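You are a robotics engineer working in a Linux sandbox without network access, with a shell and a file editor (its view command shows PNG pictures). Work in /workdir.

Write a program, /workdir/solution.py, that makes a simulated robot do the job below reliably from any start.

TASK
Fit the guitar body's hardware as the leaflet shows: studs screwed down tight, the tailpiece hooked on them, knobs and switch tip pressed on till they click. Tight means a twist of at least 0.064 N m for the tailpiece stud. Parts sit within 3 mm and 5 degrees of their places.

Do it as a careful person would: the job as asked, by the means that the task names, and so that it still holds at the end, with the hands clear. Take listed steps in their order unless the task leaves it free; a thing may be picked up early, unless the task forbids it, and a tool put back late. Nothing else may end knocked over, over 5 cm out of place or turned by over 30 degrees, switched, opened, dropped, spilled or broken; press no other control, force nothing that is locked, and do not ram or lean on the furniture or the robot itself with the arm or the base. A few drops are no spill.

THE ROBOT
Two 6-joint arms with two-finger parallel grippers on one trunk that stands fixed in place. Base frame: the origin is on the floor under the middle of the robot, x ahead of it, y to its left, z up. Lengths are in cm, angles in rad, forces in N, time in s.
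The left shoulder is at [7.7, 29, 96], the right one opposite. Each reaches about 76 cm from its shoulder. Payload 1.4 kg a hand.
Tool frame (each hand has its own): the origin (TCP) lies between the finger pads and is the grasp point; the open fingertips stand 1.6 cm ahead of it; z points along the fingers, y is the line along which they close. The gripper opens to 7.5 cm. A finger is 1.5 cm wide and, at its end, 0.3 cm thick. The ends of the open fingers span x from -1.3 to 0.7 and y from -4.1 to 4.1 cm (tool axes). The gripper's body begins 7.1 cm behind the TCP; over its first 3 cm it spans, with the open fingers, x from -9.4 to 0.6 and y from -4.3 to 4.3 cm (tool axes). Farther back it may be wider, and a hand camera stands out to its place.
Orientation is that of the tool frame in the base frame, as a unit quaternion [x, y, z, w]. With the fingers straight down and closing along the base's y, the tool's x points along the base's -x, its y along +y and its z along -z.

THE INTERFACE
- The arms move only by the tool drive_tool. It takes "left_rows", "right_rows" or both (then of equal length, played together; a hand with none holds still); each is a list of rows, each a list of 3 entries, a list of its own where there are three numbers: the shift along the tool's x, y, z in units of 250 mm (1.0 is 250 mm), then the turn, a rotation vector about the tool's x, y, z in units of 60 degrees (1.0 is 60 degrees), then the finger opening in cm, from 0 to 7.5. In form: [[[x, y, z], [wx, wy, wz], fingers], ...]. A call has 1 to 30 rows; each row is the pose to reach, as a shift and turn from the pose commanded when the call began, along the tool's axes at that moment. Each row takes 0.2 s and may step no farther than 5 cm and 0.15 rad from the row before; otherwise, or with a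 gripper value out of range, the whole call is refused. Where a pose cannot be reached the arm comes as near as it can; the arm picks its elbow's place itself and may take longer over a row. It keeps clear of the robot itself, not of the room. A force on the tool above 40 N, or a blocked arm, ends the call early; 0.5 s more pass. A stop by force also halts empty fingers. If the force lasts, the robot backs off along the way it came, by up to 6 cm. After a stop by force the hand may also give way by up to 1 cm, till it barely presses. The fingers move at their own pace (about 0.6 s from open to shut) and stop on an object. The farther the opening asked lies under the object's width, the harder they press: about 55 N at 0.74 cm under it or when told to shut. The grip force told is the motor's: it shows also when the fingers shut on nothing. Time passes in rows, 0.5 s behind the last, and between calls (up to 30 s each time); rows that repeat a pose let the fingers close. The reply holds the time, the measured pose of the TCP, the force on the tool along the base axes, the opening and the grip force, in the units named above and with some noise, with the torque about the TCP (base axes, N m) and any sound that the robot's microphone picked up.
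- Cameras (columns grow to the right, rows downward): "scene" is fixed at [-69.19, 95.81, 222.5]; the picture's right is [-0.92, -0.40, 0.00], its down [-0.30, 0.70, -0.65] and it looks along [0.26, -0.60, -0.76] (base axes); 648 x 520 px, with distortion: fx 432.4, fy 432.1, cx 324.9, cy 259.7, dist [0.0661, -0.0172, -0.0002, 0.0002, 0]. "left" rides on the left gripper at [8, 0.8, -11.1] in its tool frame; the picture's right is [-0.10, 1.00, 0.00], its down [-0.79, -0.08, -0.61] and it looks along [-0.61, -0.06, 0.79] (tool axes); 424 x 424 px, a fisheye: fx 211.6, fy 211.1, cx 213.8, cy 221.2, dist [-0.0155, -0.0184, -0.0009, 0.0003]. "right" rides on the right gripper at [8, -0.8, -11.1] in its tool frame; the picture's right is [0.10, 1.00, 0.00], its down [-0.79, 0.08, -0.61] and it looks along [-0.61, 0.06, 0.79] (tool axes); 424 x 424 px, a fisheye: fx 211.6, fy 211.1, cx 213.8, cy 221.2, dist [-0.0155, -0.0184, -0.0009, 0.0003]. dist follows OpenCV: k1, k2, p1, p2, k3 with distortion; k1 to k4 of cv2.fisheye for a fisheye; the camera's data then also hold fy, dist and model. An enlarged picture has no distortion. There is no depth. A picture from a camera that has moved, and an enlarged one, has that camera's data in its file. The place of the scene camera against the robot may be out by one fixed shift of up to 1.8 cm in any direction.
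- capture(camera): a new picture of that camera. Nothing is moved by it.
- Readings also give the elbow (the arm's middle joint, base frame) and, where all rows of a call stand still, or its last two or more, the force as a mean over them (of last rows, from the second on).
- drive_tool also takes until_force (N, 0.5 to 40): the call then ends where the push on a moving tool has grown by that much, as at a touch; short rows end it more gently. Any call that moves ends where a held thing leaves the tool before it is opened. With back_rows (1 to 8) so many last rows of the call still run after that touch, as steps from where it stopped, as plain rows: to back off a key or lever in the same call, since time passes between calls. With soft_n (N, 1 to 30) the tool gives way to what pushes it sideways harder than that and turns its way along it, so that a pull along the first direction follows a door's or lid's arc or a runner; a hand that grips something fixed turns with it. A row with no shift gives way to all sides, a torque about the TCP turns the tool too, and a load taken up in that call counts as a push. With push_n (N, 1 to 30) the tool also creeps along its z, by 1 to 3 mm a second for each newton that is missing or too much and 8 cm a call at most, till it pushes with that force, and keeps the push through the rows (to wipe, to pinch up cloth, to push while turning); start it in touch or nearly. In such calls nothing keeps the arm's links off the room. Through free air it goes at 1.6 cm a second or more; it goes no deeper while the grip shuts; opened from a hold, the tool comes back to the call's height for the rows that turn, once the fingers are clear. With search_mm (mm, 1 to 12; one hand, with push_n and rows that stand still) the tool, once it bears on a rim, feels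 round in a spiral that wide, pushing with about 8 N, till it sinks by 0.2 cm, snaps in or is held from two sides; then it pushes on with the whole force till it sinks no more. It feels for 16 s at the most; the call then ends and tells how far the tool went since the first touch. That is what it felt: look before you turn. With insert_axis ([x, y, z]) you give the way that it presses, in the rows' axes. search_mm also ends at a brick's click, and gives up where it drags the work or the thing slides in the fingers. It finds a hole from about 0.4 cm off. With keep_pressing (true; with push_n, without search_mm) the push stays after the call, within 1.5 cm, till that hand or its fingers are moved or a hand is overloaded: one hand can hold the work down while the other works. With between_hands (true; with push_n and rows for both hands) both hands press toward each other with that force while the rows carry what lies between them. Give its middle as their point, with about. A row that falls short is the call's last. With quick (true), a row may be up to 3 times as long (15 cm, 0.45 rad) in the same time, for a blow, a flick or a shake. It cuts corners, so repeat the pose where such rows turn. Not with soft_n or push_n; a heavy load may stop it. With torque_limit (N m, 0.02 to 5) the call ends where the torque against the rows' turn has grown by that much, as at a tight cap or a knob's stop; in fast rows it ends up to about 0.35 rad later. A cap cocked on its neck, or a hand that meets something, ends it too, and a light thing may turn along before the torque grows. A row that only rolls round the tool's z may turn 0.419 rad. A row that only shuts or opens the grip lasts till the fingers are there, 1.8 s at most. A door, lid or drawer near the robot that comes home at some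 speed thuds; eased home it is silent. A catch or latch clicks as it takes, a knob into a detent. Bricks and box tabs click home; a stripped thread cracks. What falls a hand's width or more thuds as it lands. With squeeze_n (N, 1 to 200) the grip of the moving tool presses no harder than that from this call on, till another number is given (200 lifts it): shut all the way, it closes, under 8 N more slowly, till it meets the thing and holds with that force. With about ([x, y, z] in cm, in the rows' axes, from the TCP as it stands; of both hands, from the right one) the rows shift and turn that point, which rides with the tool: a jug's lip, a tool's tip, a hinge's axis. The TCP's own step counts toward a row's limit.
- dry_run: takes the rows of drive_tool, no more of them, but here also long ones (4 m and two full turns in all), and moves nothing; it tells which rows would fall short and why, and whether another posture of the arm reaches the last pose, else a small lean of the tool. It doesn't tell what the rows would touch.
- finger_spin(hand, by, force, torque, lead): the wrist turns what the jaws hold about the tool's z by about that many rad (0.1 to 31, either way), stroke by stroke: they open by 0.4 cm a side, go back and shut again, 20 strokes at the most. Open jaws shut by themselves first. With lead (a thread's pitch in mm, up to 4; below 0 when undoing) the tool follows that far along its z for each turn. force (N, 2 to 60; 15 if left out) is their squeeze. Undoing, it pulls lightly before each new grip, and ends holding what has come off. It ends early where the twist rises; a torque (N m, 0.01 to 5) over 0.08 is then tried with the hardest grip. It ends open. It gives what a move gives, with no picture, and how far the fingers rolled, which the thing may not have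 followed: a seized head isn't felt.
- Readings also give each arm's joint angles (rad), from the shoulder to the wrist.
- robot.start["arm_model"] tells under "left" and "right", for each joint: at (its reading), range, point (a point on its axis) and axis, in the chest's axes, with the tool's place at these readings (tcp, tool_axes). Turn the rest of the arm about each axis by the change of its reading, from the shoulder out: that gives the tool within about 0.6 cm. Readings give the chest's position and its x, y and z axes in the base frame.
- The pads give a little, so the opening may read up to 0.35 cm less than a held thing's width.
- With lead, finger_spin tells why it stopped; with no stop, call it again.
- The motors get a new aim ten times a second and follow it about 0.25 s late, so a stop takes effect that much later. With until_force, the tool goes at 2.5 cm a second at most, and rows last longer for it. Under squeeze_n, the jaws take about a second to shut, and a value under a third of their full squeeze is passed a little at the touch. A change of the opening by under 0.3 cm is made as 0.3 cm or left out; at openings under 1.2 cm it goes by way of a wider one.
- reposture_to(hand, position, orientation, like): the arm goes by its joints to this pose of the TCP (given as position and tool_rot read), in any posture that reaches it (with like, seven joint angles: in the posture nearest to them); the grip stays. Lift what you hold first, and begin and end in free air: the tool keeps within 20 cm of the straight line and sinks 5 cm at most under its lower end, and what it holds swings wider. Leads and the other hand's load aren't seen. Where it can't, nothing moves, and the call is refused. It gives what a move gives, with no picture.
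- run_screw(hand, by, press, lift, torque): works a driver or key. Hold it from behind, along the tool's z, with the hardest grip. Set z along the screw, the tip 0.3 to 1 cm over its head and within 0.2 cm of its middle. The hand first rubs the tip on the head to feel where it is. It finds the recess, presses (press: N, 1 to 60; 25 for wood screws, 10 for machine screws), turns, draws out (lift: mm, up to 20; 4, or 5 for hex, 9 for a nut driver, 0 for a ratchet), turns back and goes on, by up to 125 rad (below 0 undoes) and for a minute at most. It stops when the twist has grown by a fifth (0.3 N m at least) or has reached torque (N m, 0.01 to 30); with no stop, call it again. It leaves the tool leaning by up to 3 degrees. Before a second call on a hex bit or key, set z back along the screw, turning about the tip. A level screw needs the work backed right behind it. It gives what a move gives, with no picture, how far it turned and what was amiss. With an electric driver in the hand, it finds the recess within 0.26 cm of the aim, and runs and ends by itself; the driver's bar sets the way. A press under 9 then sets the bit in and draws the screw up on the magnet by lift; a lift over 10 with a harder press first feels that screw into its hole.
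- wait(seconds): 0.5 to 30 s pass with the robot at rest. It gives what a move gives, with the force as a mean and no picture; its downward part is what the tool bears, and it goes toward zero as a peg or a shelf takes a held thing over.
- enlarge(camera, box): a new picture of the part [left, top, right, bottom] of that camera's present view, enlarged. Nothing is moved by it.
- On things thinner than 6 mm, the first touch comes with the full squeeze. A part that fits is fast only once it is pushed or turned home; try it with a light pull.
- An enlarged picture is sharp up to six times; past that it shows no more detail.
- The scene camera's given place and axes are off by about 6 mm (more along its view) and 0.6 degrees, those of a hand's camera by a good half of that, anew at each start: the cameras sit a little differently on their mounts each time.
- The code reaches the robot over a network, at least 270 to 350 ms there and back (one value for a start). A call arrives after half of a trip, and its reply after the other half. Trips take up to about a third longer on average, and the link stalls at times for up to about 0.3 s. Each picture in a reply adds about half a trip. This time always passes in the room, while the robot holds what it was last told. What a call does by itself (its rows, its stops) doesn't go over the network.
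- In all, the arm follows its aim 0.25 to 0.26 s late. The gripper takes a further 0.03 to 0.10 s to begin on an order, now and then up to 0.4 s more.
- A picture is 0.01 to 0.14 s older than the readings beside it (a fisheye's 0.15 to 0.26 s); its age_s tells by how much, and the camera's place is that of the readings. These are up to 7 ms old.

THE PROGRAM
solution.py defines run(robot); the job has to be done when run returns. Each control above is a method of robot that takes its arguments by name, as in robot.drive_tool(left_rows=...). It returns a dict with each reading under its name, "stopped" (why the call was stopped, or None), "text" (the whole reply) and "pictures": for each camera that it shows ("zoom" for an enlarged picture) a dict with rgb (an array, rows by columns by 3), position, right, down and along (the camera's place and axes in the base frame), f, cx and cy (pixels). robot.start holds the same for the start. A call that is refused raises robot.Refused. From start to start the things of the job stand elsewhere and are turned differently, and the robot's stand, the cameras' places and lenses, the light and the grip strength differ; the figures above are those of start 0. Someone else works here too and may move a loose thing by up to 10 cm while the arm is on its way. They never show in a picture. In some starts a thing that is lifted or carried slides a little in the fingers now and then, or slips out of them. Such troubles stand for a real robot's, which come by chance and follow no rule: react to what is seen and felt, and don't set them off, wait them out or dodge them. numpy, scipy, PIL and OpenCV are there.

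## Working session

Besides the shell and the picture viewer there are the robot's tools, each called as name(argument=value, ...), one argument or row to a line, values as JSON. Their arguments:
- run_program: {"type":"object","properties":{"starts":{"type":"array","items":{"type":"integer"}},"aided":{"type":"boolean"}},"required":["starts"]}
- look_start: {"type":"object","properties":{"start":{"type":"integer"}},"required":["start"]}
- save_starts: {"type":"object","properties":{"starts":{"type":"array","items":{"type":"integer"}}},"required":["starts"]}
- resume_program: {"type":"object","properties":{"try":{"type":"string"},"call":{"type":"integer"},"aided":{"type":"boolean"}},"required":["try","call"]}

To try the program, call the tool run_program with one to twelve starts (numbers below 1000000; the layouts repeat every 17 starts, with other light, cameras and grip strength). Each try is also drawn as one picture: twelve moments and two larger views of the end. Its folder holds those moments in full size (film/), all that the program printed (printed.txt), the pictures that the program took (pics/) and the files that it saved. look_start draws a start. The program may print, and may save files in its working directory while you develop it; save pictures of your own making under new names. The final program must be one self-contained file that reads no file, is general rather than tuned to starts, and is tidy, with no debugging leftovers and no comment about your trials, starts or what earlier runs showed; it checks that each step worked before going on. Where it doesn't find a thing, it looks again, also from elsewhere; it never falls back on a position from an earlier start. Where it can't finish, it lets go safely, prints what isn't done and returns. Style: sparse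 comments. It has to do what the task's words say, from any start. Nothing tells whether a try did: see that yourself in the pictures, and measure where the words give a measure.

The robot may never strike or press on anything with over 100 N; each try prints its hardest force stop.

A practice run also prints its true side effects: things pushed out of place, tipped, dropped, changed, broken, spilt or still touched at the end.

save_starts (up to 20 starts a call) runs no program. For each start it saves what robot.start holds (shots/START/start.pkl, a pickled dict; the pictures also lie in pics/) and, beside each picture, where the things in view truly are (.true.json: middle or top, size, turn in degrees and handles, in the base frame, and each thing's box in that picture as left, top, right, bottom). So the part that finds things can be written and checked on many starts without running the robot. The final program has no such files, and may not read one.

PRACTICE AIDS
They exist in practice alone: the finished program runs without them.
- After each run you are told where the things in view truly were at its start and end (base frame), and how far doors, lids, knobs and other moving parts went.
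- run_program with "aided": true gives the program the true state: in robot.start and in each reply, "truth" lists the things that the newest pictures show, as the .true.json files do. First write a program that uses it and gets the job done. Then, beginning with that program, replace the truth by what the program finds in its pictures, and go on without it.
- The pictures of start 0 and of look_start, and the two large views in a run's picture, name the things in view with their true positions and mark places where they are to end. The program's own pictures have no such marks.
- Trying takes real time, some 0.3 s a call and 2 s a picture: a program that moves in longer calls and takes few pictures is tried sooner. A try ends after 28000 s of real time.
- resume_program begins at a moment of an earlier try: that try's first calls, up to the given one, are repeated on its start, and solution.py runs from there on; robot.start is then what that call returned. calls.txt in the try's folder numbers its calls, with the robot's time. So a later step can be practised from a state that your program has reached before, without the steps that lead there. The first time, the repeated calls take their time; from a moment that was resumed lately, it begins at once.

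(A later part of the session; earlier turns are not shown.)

```bash
cd /workdir; cat src/g_sight.py src/h_parts.py src/i_relief.py src/j_bench.py
```

```text
# ---------------------------------------------------------------- finding the body

class Skyline:
    def __init__(self, body):
        self.edges = body.outline


def body_in(shot, body):
    """Where the body's plan best covers the teal of a picture, and how much of it does."""
    P = grid(shot.eye[:2] - 60, shot.eye[:2] + 60, 0.6, 0)
    u = shot.project(P)
    dull = sample(shot.rgb, u).min(-1) < 215
    votes = (np.where(sample(shot.teal(), u) > 28, 1, -0.6 * dull) * shot.shows(P)).astype(np.float32)
    local, best = grid([-24, -24], [24.1, 24.1], 0.6, 0), (0, None)
    for yaw in range(-180, 180, 5):
        inside = body.covers(local @ turn(Z, yaw)).astype(np.float32)
        plan = 2 * inside - cv2.dilate(inside, np.ones((9, 9)))
        score = cv2.matchTemplate(votes, plan, cv2.TM_CCORR) / inside.sum()
        i, j = np.unravel_index(score.argmax(), score.shape)
        if score[i, j] > best[0]:
            best = score[i, j], pose(P[i + 40, j + 40], turn(Z, yaw))
    return best


# ---------------------------------------------------------------- the parts
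# A part's frame has its origin in the middle of the end that goes down, and z up as fitted.

def tailpiece_shape():
    section = [(-0.85, 0), (0.85, 0), (0.85, 0.8), (0.36, 1.35), (-0.42, 1.35), (-0.85, 0.8)]
    ears = [block([side * x0, y0, 0.2], [side * x1, y1, 0.68]) for side in (-1, 1)
            for x0, x1, y0, y1 in ((3.28, 5.06, 0.29, 0.84), (3.28, 3.64, -0.84, 0.29), (4.56, 5.06, -0.84, 0.29))]
    creases = np.vstack([stroke([-3.28, y, z], [3.28, y, z], Z, 0.4) for y, z in section[3:5]])
    return Group(Placed(Prism(section, -3.28, 3.28), frame([Y, Z, X])), *ears, marks=creases)


def bridge_shape():
    holes = [shifted(ring(0.215, 0.87, 12), [x, 0]) for x in POSTS[:, 0]]
    return Group(Prism(rounded(8.77, 1.35, 0.674), 0, 0.87, 0.2), block([-2.95, -0.2, 0.87], [2.95, 0.2, 1.15], 9),
                 marks=np.vstack(holes + [loop(rounded(6.1, 1.0, 0), 0.87, 0.3)]))


class Part:
    """A kind of part, of which the job has `count`.

    It rests at some tilts, each with a step of the headings to try; its plainest edges then lie at about
    the height `brow`. It is taken at the height `waist`, and may be set down at the tilts `lays`.
    """

    def __init__(self, name, count, shape, brow, rests, period=360, waist=0.0, squeeze=30, lays=(0,)):
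        self.name, self.count, self.shape, self.brow = name, count, shape, brow
        self.waist, self.squeeze, self.lays, self.round = waist, squeeze, lays, isinstance(shape, Lathe)
        self.middle, self.size = (shape.points.min(0) + shape.points.max(0)) / 2, np.ptp(shape.points, axis=0)
        self.rests = [turn(Z, np.arange(0, period, step)) @ turn(Y, tilt) for tilt, step in rests]
        self.spins = pose(R=turn(Z, np.arange(0, 360, 15 if self.round else period)))

    def resting(self, R, spot):
        """The pose with the middle over a spot of a level surface."""
        lowest = ((self.shape.points - self.middle) @ R[..., 2, :, None]).min(-2)
        return pose(spot - lowest * Z - R @ self.middle, R)

    def nearest(self, T, like):
        """The pose that looks the same as T and is turned most like another."""
        if self.round:
            return pose(T[:3, 3], swing(like[:3, 2], T[:3, 2]) @ like[:3, :3])
        return max(T @ self.spins, key=lambda U: U[:3, 0] @ like[:3, 0])

    def centre(self, T):
        return apply(T, self.middle)

    def floor(self, T):
        return apply(T, self.shape.points)[:, 2].min()


PICKUP = Part('pickup', 2, Prism(rounded(8.64, 3.53, 0.65, 3), 0, 2.23, 0.25), 2.23, [(0, 5)], 180, 1.85, 25)
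STUD = Part('stud', 2, Lathe([(0.29, 0), (0.385, 0.1), (0.385, 1.04), (0.648, 1.04), (0.648, 1.175), (0.38, 1.175),
                              (0.38, 1.86), (0.648, 1.86), (0.648, 2.175), (0.605, 2.22)],
                             [(0.29, 0), (0.648, 1.04), (0.648, 1.175), (0.648, 1.86), (0.648, 2.175), (0.605, 2.22)], 0.08),
            0.7, [(90, 10), (0, 360), (180, 360)], waist=1.6, lays=(90,))
TAILPIECE = Part('tailpiece', 1, tailpiece_shape(), 0.8, [(0, 4)], waist=0.5)
BRIDGE = Part('bridge', 1, bridge_shape(), 0.87, [(0, 4)], 180, waist=0.5)
KNOB = Part('knob', 3, Lathe([(1.25, 0), (1.185, 1.42), (1.055, 1.58)],
                             [(0.31, 0), (1.25, 0), (1.185, 1.42), (1.055, 1.58), (0.86, 1.585)]),
            1.4, [(0, 360), (180, 360), (92, 15), (37, 20)], waist=1.05, squeeze=35, lays=(0, 92, 180))
TIP = Part('switch tip', 1, Lathe([(0.363, 0), (0.484, 1.22), (0.444, 1.566), (0.2, 1.772)],
                                  [(0.363, 0), (0.191, 0), (0.444, 1.566), (0.2, 1.772)], 0.06),
           0.45, [(84.5, 10), (96.5, 10), (0, 360)], waist=1.22, squeeze=20, lays=(84.5,))
KNOB_BOARD = Part('knob board', 1, Prism(rounded(12.5, 12.5, 0), 0, 1.03, 0.6), 1.03, [(0, 3)], 90)
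PARTS_BOARD = Part('parts board', 1, Prism(rounded(27, 13, 0), 0, 1.58, 0.8), 1.58, [(0, 2)], 180)
BOARDS, LARGE, SMALL = (KNOB_BOARD, PARTS_BOARD), (PICKUP, TAILPIECE, BRIDGE), (STUD, KNOB, TIP)


def peaks(score, apart, count):
    """The cells of the highest summits of a map."""
    top = np.argwhere(score >= cv2.dilate(score, np.ones((2 * int(apart) + 1,) * 2)))
    return top[np.argsort(-score[tuple(top.T)])[:count]]


def edge_maps(colour, seen):
    """How plain an edge each pixel shows, for eight directions of its normal."""
    gx, gy = np.gradient(colour / 0.07, axis=(0, 1))
    a = np.arange(8) * np.pi / 8
    plain = np.array([np.minimum(norm(gx * c + gy * s, axis=2), 1) for c, s in zip(np.cos(a), np.sin(a))])
    maps = (plain - 0.6 * np.roll(plain, 4, 0)) * seen + 0.25 * (1 - seen)
    return [cv2.dilate(m.astype(np.float32), np.ones((2, 2))) for m in maps]


def likely_poses(part, shot, spot, radius, count):
    """Slides the part's outline over the picture near a spot of a surface; gives the best poses of each tilt."""
    px, z = min(np.clip(45 / part.shape.span, 3.5, 18), 1.1 * shot.scale(spot)), spot[2] + part.brow
    slide, half = int(radius * px), int(0.75 * part.shape.span * px) + 2
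    maps = edge_maps(*shot.plan(grid(spot - (slide + half) / px, spot + (slide + half + 0.5) / px, 1 / px, z)))
    best = []
    for rests in part.rests:
        found, kept = [], []
        for T in part.resting(rests, spot):
            samples = carried(T, part.shape.edges(apply(inv(T), shot.eye)))
            rays = np.array([samples[:, 0], samples[:, 0] + 0.01 * samples[:, 1]]) - shot.eye
            here, ahead = (shot.eye + rays * (z - shot.eye[2]) / rays[..., 2:] - spot)[..., :2] * px
            bins = np.round(np.arctan2(*((ahead - here) * [1, -1]).T) * 8 / np.pi).astype(int) % 8
            cells = np.unique(np.c_[np.clip(np.round(here + half + 0.5), 0, 2 * half).astype(int), bins], axis=0)
            score = sum(maps[k][i:i + 2 * slide + 1, j:j + 2 * slide + 1] for i, j, k in cells) / len(cells)
            found += [(score[i, j], pose([(i - slide) / px, (j - slide) / px, 0]) @ T)
                      for i, j in peaks(score, px, 1 + int(radius / 4))]
        for _, T in sorted(found, key=lambda f: -f[0]):
            if len(kept) < count and all(norm(gap(T, U) * [1, 1, 1, 4, 4, 4]) > 1 for U in kept):
                kept.append(T)
        best += kept
    return best


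def specks(shot, spot, radius, count):
    """Places that stand out from their surroundings in every direction, with how much they do."""
    P = grid(spot - radius - 2, spot + radius + 2, 0.12, spot[2] + 0.6)
    colour, seen = shot.plan(P)
    light = colour.mean(2)
    channels = np.dstack([light, -light, 2 * (colour[..., :2].mean(2) - colour[..., 2])])
    ends = np.round(15 + 15 * ring(1, 0, 24)[:, 0, :2]).astype(int).tolist()
    bars = [cv2.line(np.zeros((31, 31), np.uint8), ends[k], ends[k + 12], 1) for k in range(12)]
    rest = channels - np.max([cv2.morphologyEx(channels, cv2.MORPH_OPEN, bar & bar[::-1, ::-1]) for bar in bars], 0)
    score = cv2.GaussianBlur(np.clip(rest.max(2) - 0.02, 0, 0.3) * seen, (0, 0), 3.5) * (norm(P - spot, axis=2) < radius)
    return [(score[i, j], P[i, j]) for i, j in peaks(score, 10, count) if seen[i, j] > 0.5]


# ---------------------------------------------------------------- room to move

class Thing:
    """A part somewhere on the bench, or in a hand that holds it at the pose G."""

    def __init__(self, part, T, score=0):
        self.part, self.score, self.arm, self.fitted = part, score, None, False
        self.G, self.width, self.sound, self.T = None, 0, False, T
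        self.failures, self.eyes, self.shunned = 0, [], []

    @property
    def T(self):
        return self.arm.tool @ self.G if self.arm else self.place

    @T.setter
    def T(self, T):
        self.place = T
        if self.arm:
            self.G = inv(self.arm.tool) @ T

    @property
    def centre(self):
        return self.part.centre(self.T)

    @property
    def points(self):
        return apply(self.T, self.part.shape.points)

    def near(self, point, margin):
        return norm(np.maximum(abs(apply(inv(self.T), point) - self.part.middle) - self.part.size / 2, 0)) < margin


class Relief:
    """A height map of the bench. The leaflet rises behind it, and other work may lie at its ends."""

    LOW, STEP = np.array([-40, -64]), 0.1

    def __init__(self, height, free=np.zeros(3)):
        self.height, self.free, self.maps = height, free, {}

    @classmethod
    def bare(cls, body):
        P = grid(cls.LOW, -cls.LOW, cls.STEP, 0)
        height = np.where(body.covers(P), 0, np.where((abs(P[..., :2]) < [16, 20]).all(-1), MAT, TABLE))
        return cls(height.astype(np.float32))

    def plus(self, solids):
        other = Relief(self.height.copy(), self.free)
        for points in solids:
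            for z in np.unique(np.ceil(points[:, 2] * 10 - 0.2) / 10):
                hull = cv2.convexHull(self.cell(points[points[:, 2] > z - 0.081])[:, ::-1].astype(np.int32))
                x, y, w, h = cv2.boundingRect(hull)
                part = other.height[y:y + h, x:x + w]
                mask = cv2.fillConvexPoly(np.zeros((h, w), np.uint8), hull - [x, y], 1) > 0
                part[mask] = np.maximum(part[mask], z)
        return other

    def cluttered(self, free):
        """With the unknown at the bench's ends, and the leaflet as near as it can be, given a free spot."""
        clutter = np.ones(self.height.shape, np.uint8)
        clutter[:, self.cell(np.array([0, -40]))[1]:self.cell(np.array([0, 42]))[1]] = 0
        cv2.circle(clutter, self.cell(free)[::-1].tolist(), round(6 / self.STEP), 0, -1)
        return Relief(np.where(clutter, np.maximum(self.height, TABLE + 3), self.height), free)

    def cell(self, P):
        return np.clip(np.round((P[..., :2] - self.LOW) / self.STEP).astype(int), 0, np.array(self.height.shape) - 1)

    def at(self, P, within=0):
        """The greatest height within some cm of each point."""
        if within not in self.maps:
            n = 2 * round(within / self.STEP) + 1
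            self.maps[within] = cv2.dilate(self.height, cv2.getStructuringElement(cv2.MORPH_ELLIPSE, (n, n)))
        i = self.cell(P)
        return self.maps[within][i[..., 0], i[..., 1]]

    def clearance(self, P, within):
        x, y = self.free[:2]
        foot = np.where(P[..., 1] * np.sign(y) > abs(y) - 5, max(18, x + 3.5), 18)
        leaflet = np.minimum(TABLE + 1.8 * (P[..., 0] + within - foot), 23)
        return P[..., 2] - np.maximum(self.at(P, within), leaflet)

    def hides(self, P, eye):
        points = P[..., None, :] + unit(eye - P)[..., None, :] * np.geomspace(0.1, 7, 14)[:, None]
        return (self.at(points) > points[..., 2] + 0.08).any(-1)


class Among:
    """A shape at about the pose T, without the edges that its surroundings hide."""

    def __init__(self, shape, T, relief):
        self.shape, self.T, self.relief = shape, T, relief

    def edges(self, eye):
        samples = self.shape.edges(eye)
        return samples[~self.relief.hides(apply(self.T, samples[:, 0]), apply(self.T, eye))]


def pinch(value, least, enough):
    """A cost that is infinite under the least value, one at it and nothing from enough on."""
    return np.where(value < least, np.inf, np.clip((enough - value) / (enough - least), 0, 1) ** 2)


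def facing(yaw, tilt, roll=0):
    """With a tilt below zero the fingers point along the heading yaw, above zero against it."""
    return turn(Z, yaw) @ turn(X, roll) @ turn(Y, tilt) @ DOWN


def spread(T, deviations):
    """A covariance in outer axes from deviations (cm, degrees) along the axes of a pose."""
    R = np.kron(np.eye(2), T[:3, :3])
    return R @ np.diag(np.r_[deviations[:3], np.radians(deviations[3:])] ** 2) @ R.T


class Bench:
    """Both arms, what they know of the bench, and how they get about over it."""

    def __init__(self, robot):
        self.robot, self.body, self.things = robot, Body(), []
        self.ground = Relief.bare(self.body)
        self.left, self.right = self.arms = [Arm(robot, side, pose([-42, 0, -78.4])) for side in ('left', 'right')]
        self.busy, self.blind = self.left, 0

    def other(self, arm):
        return self.right if arm is self.left else self.left

    def relief(self, but=None):
        solids = [shape.points + np.r_[at, 0] for at, shape in self.body.fittings]
        for thing in self.things:
            if thing is not but and not thing.arm:
                solids += [apply(thing.T, solid.points) for solid in getattr(thing.part.shape, 'solids', [thing.part.shape])]
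        return self.ground.plus(solids)

    def strain(self, arm, poses, opening, relief):
        """How awkward each tool pose is for an arm: infinite where the arm can't safely take it."""
        H, points = poses.reshape(-1, 4, 4), Fingers(0).points()
        opening, sides = np.broadcast_to(opening, poses.shape[:-2]).ravel(), (Fingers(1).points() - points)[:, 1:2]
        cost, q, down = np.full(len(H), np.inf), np.zeros((len(H), 6)), H[:, 2, 2] < -0.5
        q[down] = arm.cal.postures(H[down])
        room = np.minimum(arm.chain.room(q[down]), arm.chain.room(arm.cal.postures(raised(H[down], 2.5))) + 0.02)
        cost[down] = 2 * pinch(room, 0.06, 0.3)
        back = norm(points - 1.7 * Z, axis=1)
        tips = back < 5.5
        for i in np.array_split(np.flatnonzero(cost < np.inf), 1 + len(H) // 4000):
            P, camera = placed(H[i], points) + sides * (opening[i, None] * H[i, :3, 1])[:, None], H[i] @ arm.mount
            cost[i] += 2 * pinch(arm.chain.apart(q[i], Fingers(4).points()[::3]), 3.1, 5)
            cost[i] += 2 * pinch((relief.clearance(P[:, ~tips], 0.7) / back[~tips]).min(1, initial=1), 0.03, 0.12)
            for within, price in ((0.1, np.inf), (0.2, 1.5), (0.4, 1), (0.7, 0.5)):
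                cost[i] += np.where(relief.clearance(P[:, tips], within).min(1, initial=1) < 0.02, price, 0)
            C = unit(placed(inv(camera), self.body.rim[::6]))
            seen = (C[..., 2] > 0.62) & (C[..., 1] < 0.55 * abs(C[..., 0]) - 0.1)
            cost[i] += 1.5 * pinch(seen.mean(1), 0, 0.3)
        return cost.reshape(poses.shape[:-2])

    def travel(self, arm, T, margin=1.5):
        """Moves by the joints, lifted as far as it takes to pass over everything."""
        if arm.adrift:
            arm.anchor()
        goal, points = arm.cal.posture(T), Fingers(arm.width).points()
        if arm.held:
            points = np.vstack([points, apply(arm.held.G, arm.held.part.shape.points)])
        relief = self.relief().cluttered(max(T[:3, 3], arm.tool[:3, 3], key=lambda p: p[0]))
        n = int(max(norm(T[:3, 3] - arm.tool[:3, 3]) / 3, abs(goal - arm.q).max() / 0.1)) + 2
        path = np.linspace(arm.q, goal, n)
        poses = np.array([arm.cal.predict(q, 0)[0] for q in path])
        lift = np.clip(margin - relief.clearance(placed(poses, points), 1.2).min(1), 0, 10)
        lift = np.maximum(lift, np.maximum(np.r_[lift[1:], 0], np.r_[0, lift[:-1]]))
        lift = np.minimum(np.maximum.accumulate(lift), np.maximum.accumulate(lift[::-1])[::-1])
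        up, down = np.arange(0, lift[0] - 0.3, 2.5), np.arange(0, lift[-1] - 0.3, 2.5)[::-1]
        i = np.r_[np.zeros(len(up), int), np.arange(n), np.full(len(down), n - 1)]
        shift = np.outer(np.r_[up, lift, down], Z)
        for _ in range(4):
            way = path[i] + arm.cal.postures(pose(shift) @ poses[i]) - arm.cal.postures(poses[i])
            way = np.clip(way, arm.chain.range[:, 0] + [0.03, 0.03, 0.35, 0.03, 0.03, 0.03], arm.chain.range[:, 1] - 0.03)
            shift[:, 0] += np.maximum(3.3 - arm.chain.apart(way, points), 0)
        arm.follow(np.vstack([way[1:-1], goal]))

    def park(self, arm):
        q = arm.chain.postures(pose([25, 50 if arm is self.left else -50, 98], DOWN))
        if abs(q - arm.q).max() > 0.1:
            self.travel(arm, arm.cal.predict(q, 0)[0], 4)

    def use(self, arm):
        """Clears the way for an arm and, the first time, lets it find its bearings."""
        self.busy = arm
        self.park(self.other(arm))
        if not arm.cal.sightings:
            self.calibrate(arm)

    def viewpoint(self, arm, point, distance, off=20, avoid=()):
        """An easy pose that has a point in clear view, off degrees from the fingers' direction."""
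        R = facing(*combinations(range(-180, 180, 15), range(-48, 31, 6), (-20, 0, 20)))
        rays = R @ turn(Y, -off) @ Z
        H = pose(point - distance * rays - R @ arm.mount[:3, 3], R)
        relief = self.relief().cluttered(point)
        cost = self.strain(arm, raised(H, -1), arm.width, relief) + 4 * (1 + rays[:, 2]) + 0.5 * abs(R[:, 2, 1])
        cost += sum(4 * relief.hides(point + up * Z + 0 * rays, point - distance * rays) for up in (0.1, 0.5))
        cost += 0.1 * norm(arm.cal.postures(H) - arm.q, axis=1)
        for eye in avoid:
            cost += 4 * pinch(angle(-rays, eye - point), 0, 35)
        if cost.min() == np.inf:
            raise Trouble('a spot is out of sight')
        return H[cost.argmin()]

    def view(self, arm, *targets):
        """The whole view and close-ups of (point, span), with their poses put right by the body."""
        shots = [arm.picture()] + [arm.picture(point, span) for point, span in targets]
        self.sight(arm, shots)
        return shots

    def sight(self, arm, shots):
        """Corrects the arm's calibration, and the pictures' poses, by the body's edges in them."""
        tool, doubt = arm.tool, arm.cal.doubt(arm.q, arm.way)
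        corners = np.vstack([lever(np.array([x, y, 0]) - tool[:3, 3])[:2] for x in (-9, 9) for y in (-12, 12)])
        reach = 2.5 * np.sqrt(np.diag(corners @ doubt @ corners.T).max())
        masked, T = copy.deepcopy(shots), np.eye(4)
        for shot in masked:
            for thing in self.things:
                shot.block(thing.points)
        if reach > 0.9:
            T = Fit(Skyline(self.body), T, masked[:1], doubt, np.geomspace(min(reach, 4), 0.4, 5), tool[:3, 3], Shot.teal).T
        fit = Fit(self.body, T, masked, doubt, np.geomspace(np.clip(reach, 0.3, 0.7), 0.08, 4), tool[:3, 3], mean=np.eye(4))
        note('sight', arm, fit, masked)
        if fit.support < 0.35:
            self.blind += len(fit.hits) > 100
            return False
        arm.cal.learn(arm.q, arm.way, inv(fit.T) @ tool, fit.info)
        self.blind = 0
        for shot in shots:
            shot.T = arm.camera
        return True

    def find_body(self, arm):
        side = 1 if arm is self.left else -1
        for x, y in ((37, 9), (31, 4), (43, 18), (26, -2), (30, 20)):
            q = arm.chain.postures(pose([x, y * side, 96], facing(5 - 40 * side, -4)))
            arm.follow(np.linspace(arm.q, q, 2 + int(abs(q - arm.q).max() / 0.08))[1:])
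            shot = arm.picture()
            share, T = body_in(shot, self.body)
            if share > 0.3:
                arm.cal.restart(inv(T) @ arm.cal.base)
                if not self.other(arm).cal.sightings:
                    self.other(arm).cal.restart(arm.cal.base)
                shot.T = arm.camera
                if self.sight(arm, [shot]):
                    return
        raise Trouble('the body is not in sight')

    def find_fingers(self, arm):
        """Finds where the camera truly sits on the hand."""
        tool = arm.tool
        shots = [arm.picture(apply(tool, [0, side * 3.9, 0.3]), 4.2, fingers=False) for side in (-1, 1)]
        fit = Fit(Fingers(arm.width), tool, shots, [0.5, 0.3, 0.6] + [0.005] * 3, np.geomspace(0.7, 0.03, 8),
                  arm.camera[:3, 3], lambda shot: -100 * np.log(shot.rgb[..., 1] + 10))
        note('fingers', arm, fit, shots)
        if fit.support > 0.5:
            arm.mount = inv(fit.T) @ tool @ arm.mount
            arm.cal.sightings = [(q, way, T @ inv(tool) @ fit.T, W) for q, way, T, W in arm.cal.sightings]
            arm.cal.learn(*arm.cal.sightings[-1])
        return fit.support > 0.5

    def calibrate(self, arm):
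        if not arm.held:
            arm.jaws(7.5)
        self.find_body(arm)
        side, found = 1 if arm is self.left else -1, bool(arm.held)
        for p, yaw, tilt in (([-4, 2, 9], -40, -12), ([-6, 6 * side, 5], -70, -20), ([-3, 5 * side, 6], 10, -35),
                             ([-9, 4 * side, 5], -20, 10), ([-8, 8 * side, 6], 30, -25)):
            H = pose(p, facing(yaw * side, tilt))
            if arm.chain.room(arm.cal.postures(H)) > 0.1 and arm.chain.apart(arm.cal.postures(H), Fingers(7.5).points()) > 4:
                self.travel(arm, H, 3)
                self.view(arm)
                found = found or self.find_fingers(arm)

    def reorient(self, arm):
        """Finds the body anew after it has been shifted; what lies beside it has stayed behind."""
        self.travel(arm, raised(arm.tool, 5))
        q, before = arm.q, arm.tool
        for each in self.arms:
            each.cal.restart(each.cal.base)
        self.calibrate(arm)
        for thing in self.things:
            if not thing.arm and thing.centre[2] < -1:
                thing.T = arm.cal.predict(q, 0)[0] @ inv(before) @ thing.T
```

```bash
cd /workdir; cat src/k_find.py src/l_plan.py
```

```text
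# ---------------------------------------------------------------- finding the parts

SPOTS = np.array([(x, y * side, z) for spots, z in ((((-11, 27), (5, 30), (20, 27)), TABLE),
                                                   (((-9, 41), (10, 41), (18, 11), (-16, 12)), TABLE), (((0, 8),), 0))
                  for side in (1, -1) for x, y in spots])


def leans(T):
    return 12 < angle(T[:3, 2], Z) < 75


def looseness(T, shift, degrees, rise=0.03):
    """How far a resting part may be from its pose T; heights are known best on the body."""
    lean = 5 if leans(T) else 1
    return spread(np.eye(4), [shift, shift, rise if T[2, 3] > -0.5 else max(rise, 0.12), lean, lean, degrees])


def looks_like(part, T, shot):
    """Tells the small parts apart by their shades, taken against what lies round them."""
    hull = cv2.convexHull(np.round(shot.project(apply(T, part.shape.points))).astype(np.int32))
    mask, n = cv2.fillConvexPoly(np.zeros(shot.seen.shape, np.uint8), hull, 1), 2 * int(0.15 * shot.scale(part.centre(T))) + 1
    inner, near, far = [m * shot.seen > 0.5 for m in (cv2.erode(mask, np.ones((n, n))), cv2.dilate(mask, np.ones((n, n))),
                                                     cv2.dilate(mask, np.ones((4 * n, 4 * n))))]
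    if min(inner.sum(), (far & ~near).sum()) < 8:
        return False
    light = np.log(shot.rgb.mean(2) + 20)
    dark, bright = np.percentile(light[inner], [12, 88]) - np.median(light[far & ~near])
    return {STUD: bright - dark > 0.4 and dark < -0.2, KNOB: dark < -0.35, TIP: dark > -0.2 and bright - dark < 0.45}[part]


class Finder(Bench):
    def __init__(self, robot):
        super().__init__(robot)
        self.eyes, self.duds, self.lost = {}, [], 0

    def floor(self):
        """The surfaces that a part can rest on."""
        return self.ground.plus([thing.points for thing in self.things if thing.part in BOARDS])

    def refit(self, part, T, shots, prior, relief, reach=0.4):
        """Fits a part to pictures, with little trust in the distance that a small one's size suggests."""
        ray = np.r_[part.centre(T) - shots[0].eye, 0, 0, 0]
        prior = prior - (0.8 if part in LARGE else 0.975) * np.outer(ray, ray) / (ray @ inv(prior) @ ray)
        return Fit(Among(part.shape, T, relief), T, shots, prior, np.geomspace(reach, 0.05, 5), part.centre(T))

    def matches(self, part, shot, point, radius, count=4, but=None):
        """Resting poses of a part that would show near a point in a picture, the best fitting first."""
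        floor, relief, guesses, found = self.floor(), self.relief(but), [], []
        railed = part in (TAILPIECE, BRIDGE)
        for z in (TABLE,) if part in BOARDS else (TABLE, TABLE + KNOB_BOARD.brow, TABLE + PARTS_BOARD.brow, 0):
            for top in (z, RAILS) if railed and z == TABLE + PARTS_BOARD.brow else (z,):
                spot = shot.on_level(shot.project(point), top + part.brow) - part.brow * Z
                if (abs(floor.at(grid(spot - radius - 0.5, spot + radius + 0.5, 0.4, 0)) - z) < 0.25).any():
                    guesses += likely_poses(part, shot, spot, radius, count)
        for T in guesses:
            centre, z = part.centre(T), part.floor(T)
            under = floor.at(centre, 0.3)
            if abs(under - z) < 0.3:
                T = pose((shot.eye - centre) * (under - z) / (shot.eye - centre)[2]) @ T
            fit = self.refit(part, T, [shot], looseness(T, 0.3, 8), relief)
            points = apply(fit.T, (part.shape.points - part.middle) * [0.8, 0.8, 1] + part.middle)
            sunk = (floor.at(points) - points[:, 2]).max() > 0.3
            if leans(T):
                afloat = floor.at(centre, 1.5) < z + 0.3
            elif railed and abs(under - TABLE - PARTS_BOARD.brow) < 0.1:
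                afloat = abs(z - RAILS) > 0.1
            else:
                afloat = z > under + 0.3
            taken = any(norm(part.centre(fit.T)[:2] - at) < 0.5 for at, _ in self.body.fittings)
            score = fit.all_round(shot) * (1.27 if part is STUD else 1) - 0.15 * sunk - 0.1 * afloat - 0.3 * taken
            if score > 0.2:
                found.append((score - 0.17 * (part in SMALL and not looks_like(part, fit.T, shot)), fit.T))
        return sorted(found, key=lambda f: -f[0]) or [(0, np.eye(4))]

    def missing(self, part):
        return max(part.count - sum(thing.part is part and thing.score > 0.5 for thing in self.things), 0)

    def known(self, point):
        return (any(thing.near(point, 0.6) for thing in self.things if thing.part not in BOARDS)
                or any(norm(point[:2] - at) < 1.3 for at, _ in self.body.fittings))

    def nearer(self, point):
        return min(self.arms, key=lambda arm: norm((apply(arm.cal.base, arm.chain.points[1]) - point)[:2]) - 12 * (arm is self.busy))

    def leads(self, shot, spot):
        """Points of a whole view that are worth a close-up, with the parts that may lie there."""
        floor, levels = self.floor(), np.arange(0, TABLE - 0.1, -0.2)[:, None]
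        for part in filter(self.missing, LARGE):
            for score, T in self.matches(part, shot, spot, 13, 3):
                if score > 0.36:
                    yield part.centre(T), (part,)
        for score, point in specks(shot, spot, 14, 14) if any(map(self.missing, SMALL)) else ():
            line = shot.eye + (point - shot.eye) * (levels + 0.6 - shot.eye[2]) / (point - shot.eye)[2]
            point = line[np.argmax(floor.at(line) > levels[:, 0] - 0.1)]
            on_bench = -21.5 < point[0] < (32 if abs(point[1]) > 23 else 23) and -50 < point[1] < 38.6 + self.lost
            if score > 0.095 and on_bench and (point[2] < 0 or self.lost):
                yield point, SMALL

    def scan(self, spot):
        """Looks over the bench round a spot, from a new side if it has been seen before."""
        arm, eyes = self.nearer(spot), self.eyes.setdefault(tuple(spot), [])
        self.use(arm)
        self.travel(arm, self.viewpoint(arm, spot, 27, 8, eyes))
        shot = self.view(arm)[0]
        eyes.append(shot.eye)
        for part in BOARDS:
            old = [thing for thing in self.things if thing.part is part]
            score, T = self.matches(part, shot, spot, 13, 4, *old)[0]
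            if score > max([0.55] + [thing.score for thing in old]):
                self.things = [thing for thing in self.things if thing not in old] + [Thing(part, T, score)]
        for point, parts in self.leads(shot, spot):
            if self.known(point) or sum(norm(point - p) < 1 for p in self.duds) >= len(eyes):
                continue
            close = arm.picture(point, 2.5 + 1.1 * max(part.shape.span for part in parts))
            score, T, part = max(((*self.matches(part, close, point, 1.4)[0], part) for part in parts), key=lambda m: m[0])
            note('lead', self, close, point, part, score, T)
            if score > 0.43 and not self.known(part.centre(T)):
                self.things.append(Thing(part, part.nearest(T, np.eye(4)), score))
            else:
                self.duds.append(point)

    def survey(self):
        """Looks over both sides of the bench, and farther round as long as parts are missing."""
        for spot in SPOTS[:6]:
            with suppress(Trouble):
                self.scan(spot)
        unseen = list(range(6, len(SPOTS) - 2))
        while unseen and any(map(self.missing, LARGE + SMALL)):
            fellows = [t.centre for t in self.things if t.part.count > 1 and self.missing(t.part)] or [self.busy.tool[:3, 3]]
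            i = min(unseen, key=lambda i: norm(SPOTS[i] - fellows, axis=1).min() + 30 * (SPOTS[i, 1] * fellows[0][1] < 0))
            unseen.remove(i)
            with suppress(Trouble):
                self.scan(SPOTS[i])

    def find(self, part, near):
        """A loose part of a kind; if none is known, it is sought all over the bench, first near a point."""
        order = norm(SPOTS - near, axis=1)
        for _ in range(2 * len(SPOTS)):
            loose = [thing for thing in self.things if thing.part is part and not thing.fitted]
            if loose:
                return min(loose, key=lambda t: t.centre[0] + 60 * t.failures - 100 * min(t.score, 0.55) - 100 * t.near(near, 1))
            spot = SPOTS[order.argmin()]
            order[order.argmin()] += 45
            with suppress(Trouble):
                self.scan(spot)
        raise Hopeless('no %s is to be seen' % part.name)

    def locate(self, thing):
        """Takes a good look at a resting thing, and forgets it if it is not there."""
        arm, part = self.nearer(thing.centre), thing.part
        self.use(arm)
        self.travel(arm, self.viewpoint(arm, thing.centre, 12 + part.shape.span * 0.6, 12, thing.eyes[-2:]))
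        whole, close = self.view(arm, (thing.centre, 3 + 1.1 * part.shape.span))
        for board in self.things:
            if board.part in BOARDS and board.near(thing.centre, 5):
                fit = self.refit(board.part, board.T, [whole], looseness(board.T, 0.3, 1), self.relief(board), 0.8)
                board.T = fit.T if fit.support > 0.55 else board.T
        fit = self.refit(part, thing.T, [close], spread(np.eye(4), [0.3, 0.3, 0.2, 6, 6, 8]), self.relief(thing), 0.6)
        stayed = fit.all_round(close) - (0.2 if part is TIP else 0.08), fit.T
        score, T = max(self.matches(part, close, thing.centre, 1.8, 4, thing)[0], stayed, key=lambda m: m[0])
        note('locate', self, thing, close, score, T)
        if score < 0.36:
            self.forget(thing)
        thing.T, thing.score = part.nearest(T, thing.T), max(score, thing.score)

    def forget(self, thing):
        self.lost, self.duds = 8, []
        self.things.remove(thing)
        raise Trouble('the %s is gone' % thing.part.name)
# ---------------------------------------------------------------- choosing holds

def hand(point, R, depth):
    """Tool poses that have the pads on a point and the fingertips depth cm under it."""
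    up = R[..., 2, 0]
    offset = R[..., 0] * np.interp(up, [-0.42, 0.42], [0.65, -0.75])[..., None] + 1.7 * R[..., 2]
    offset[..., 2] = 1.7 * R[..., 2, 2] + np.minimum(0.65 * up, -0.75 * up) + depth
    return pose(point - offset, R)


def holds(part, T, skews=range(0, 360, 15), rolls=(-20, -10, 0, 10, 20), spares=(1.8, 0.7), shifts=(0,)):
    """Ways to take a resting part: the tool's poses in the part's frame, the openings, the risks,
    and which holds are sound enough to fit the part with."""
    lying = part.round and abs(T[2, 2]) < 0.97
    skew, tilt, roll, spare, shift = combinations(skews, range(-51, 46, 3), rolls, spares, shifts)
    off = abs((skew + 90) % 180 - 90) * (lying or not part.round)
    ends = lying & (off > 50)
    point = np.where(ends[:, None], part.centre(T), apply(T, part.waist * Z))
    yaw, depth = heading(T[:3, 2 if lying else 0]) + skew, np.minimum(0.55, point[:, 2] - part.floor(T) - 0.12)
    K = inv(T) @ hand(point + shift[:, None] * level(yaw), facing(yaw, tilt, roll), np.where(shift, 0.3, depth))
    P = placed(inv(K), part.shape.all_edges(50 * Z)[::2, 0])
    opening = 2 * np.where(abs(P[..., 0]) < 1.7, abs(P[..., 1]), 0).max(1) + spare
    risk = np.where(ends, 1.5 + (90 - off) / 10, off / 10) + (roll / 11) ** 2 + 0.7 * (spare < 1) + ((tilt + 10) / 55) ** 2
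    keep = (opening < 7.5) & (lying | (off < 35))
    return K[keep], opening[keep], (risk + 3 * abs(shift))[keep], ((off == 0) & (roll == 0) & (shift == 0))[keep]


class Plan:
    """The easiest way to bring a thing to its goal, with rests on the body's top where one hold won't do."""

    def __init__(self, bench, thing, goal):
        self.bench, self.thing, self.part, self.relief = bench, thing, thing.part, bench.relief(thing)
        self.goals = goal @ (np.eye(4)[None] if self.part is BRIDGE else self.part.spins)
        self.rests = None

    def level(self, K):
        """Spins holds about a round part's axis, so that they come from above when it lies."""
        down = np.cross(K[:, :3, 1], Z)
        down *= np.sign((down * K[:, :3, 2]).sum(1))[:, None]
        down = np.where(norm(down, axis=1)[:, None] > 0.2, down, K[:, :3, 2])
        return pose(R=turn(Z, -heading(down.T))) @ K if self.part.round else K

    def finish(self, arm, K):
        """The cost of each hold at each pose of the goal."""
        H = self.goals @ K[:, None]
        return self.bench.strain(arm, H, self.part.size[1] + 0.9, self.relief) + 4 * (1 + H[..., 2, 2])

    def set_down(self, arm, K):
        """The cost of each hold at each rest, with what follows from there."""
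        if self.rests is None:
            self.weigh_rests()
        H = self.rests @ self.level(K)[:, None]
        drop = np.maximum(0.08 - (H[..., 2, :3] @ Fingers(2).points().T).min(-1) - H[..., 2, 3], 0)
        return self.bench.strain(arm, raised(H, drop), self.part.size[1] + 1.8, self.relief) + self.later[arm] + 3 * drop

    def weigh_rests(self):
        part, bench = self.part, self.bench
        spots = grid([-14, -14], [15, 20], 3.5, 0).reshape(-1, 3)
        spots = spots[(bench.body.flat(spots) > 2.6) & (self.relief.at(spots, 2.4) < 0.05)]
        R = turn(Z, np.arange(0, 360, 20)) @ turn(Y, np.array(part.lays))[:, None, None]
        rests = part.resting(R, spots[:, None])
        P = placed(rests, part.shape.points)
        room = np.where((bench.body.flat(P) > 0.6).all(-1) & (self.relief.at(P, 0.7) < 0.05).all(-1), 0, np.inf)
        room += pinch(bench.body.flat(spots), 2, 4.5)[:, None]
        found = [holds(part, T, (0,) if part.round and abs(T[2, 2]) > 0.97 else (0, 180), (0,), (1.8,)) for T in rests[:, 0, 0]]
        K = self.level(np.concatenate([f[0] for f in found]))
        risk = np.concatenate([np.where(np.arange(len(found)) == k, f[2][:, None], np.inf) for k, f in enumerate(found)])
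        there = [bench.strain(arm, rests @ K[:, None, None, None], part.size[1] + 1.8, self.relief) for arm in bench.arms]
        direct = [self.finish(arm, K).min(1) for arm in bench.arms]
        later = np.full((2,) + room.shape, np.inf)
        for _ in range(3):
            onward = np.minimum(direct, (there + later[:, None]).min((2, 3, 4)))
            value = (there + (onward[..., None] + risk)[..., None, None]).min(1)
            if part.round:
                value = np.where(abs(rests[..., 2, 2]) > 0.97, value.min(-1, keepdims=True), value)
            later = 2.5 + room + np.minimum(value, value[::-1] + 1)
        best = np.argsort(later.min(0), axis=None)[:400]
        self.rests, self.later = rests.reshape(-1, 4, 4)[best], dict(zip(bench.arms, later.reshape(2, -1)[:, best]))

    def options(self, arm, shunned, **kinds):
        K, opening, risk, sound = holds(self.part, self.thing.T, **kinds)
        H, relief = self.thing.T @ K, self.bench.relief(self.thing).cluttered(self.thing.centre)
        cost = risk + self.bench.strain(arm, H, opening, relief) + 0.5 * (arm is not self.bench.busy)
        for U in shunned:
            cost += 3 * pinch(np.hypot(angle(H[:, :3, 0], U[:3, 0]), 10 * norm(H[:, :3, 3] - U[:3, 3], axis=1)), 0, 45)
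        order = np.argsort(cost)[:(cost < np.inf).sum()]
        onward, i = np.full(len(K), np.inf), order[sound[order]]
        onward[i] = self.finish(arm, K[i]).min(1)
        if len(order) and (cost + onward).min() > cost.min() + 3.5:
            i = np.r_[order[:30], i[:400:5]]
            onward[i] = np.minimum(onward[i], self.set_down(arm, K[i]).min(1))
        return [(cost[i] + onward[i], arm, K[i], opening[i], sound[i]) for i in order if onward[i] < np.inf]

    def pick(self, shunned):
        """The arm, the hold and the opening to take the thing with, and whether that hold is sound."""
        options = [o for arm in self.bench.arms for o in self.options(arm, shunned)]
        if all(o[0] > 9 for o in options):
            options += [o for arm in self.bench.arms
                        for o in self.options(arm, shunned, rolls=(-8, 0, 8), shifts=(-0.8, -0.55, -0.3, 0.3, 0.55, 0.8))]
        if not options:
            raise Trouble('no hold of the %s will do' % self.part.name)
        note('pick', self, *min(options, key=lambda o: o[0]))
        return min(options, key=lambda o: o[0])[1:]

    def place(self):
        """Where to put the held thing next, and whether that is its goal."""
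        thing, K = self.thing, inv(self.thing.G)[None]
        direct = self.finish(thing.arm, K)[0] + (0 if thing.sound else np.inf)
        if direct.min() > 3.5:
            cost = self.set_down(thing.arm, K)[0]
            if cost.min() < direct.min():
                return self.rests[cost.argmin()] @ self.level(K)[0] @ thing.G, False
        if direct.min() == np.inf:
            raise Trouble('there is no way to put the %s down' % self.part.name)
        return self.goals[direct.argmin()], True
```

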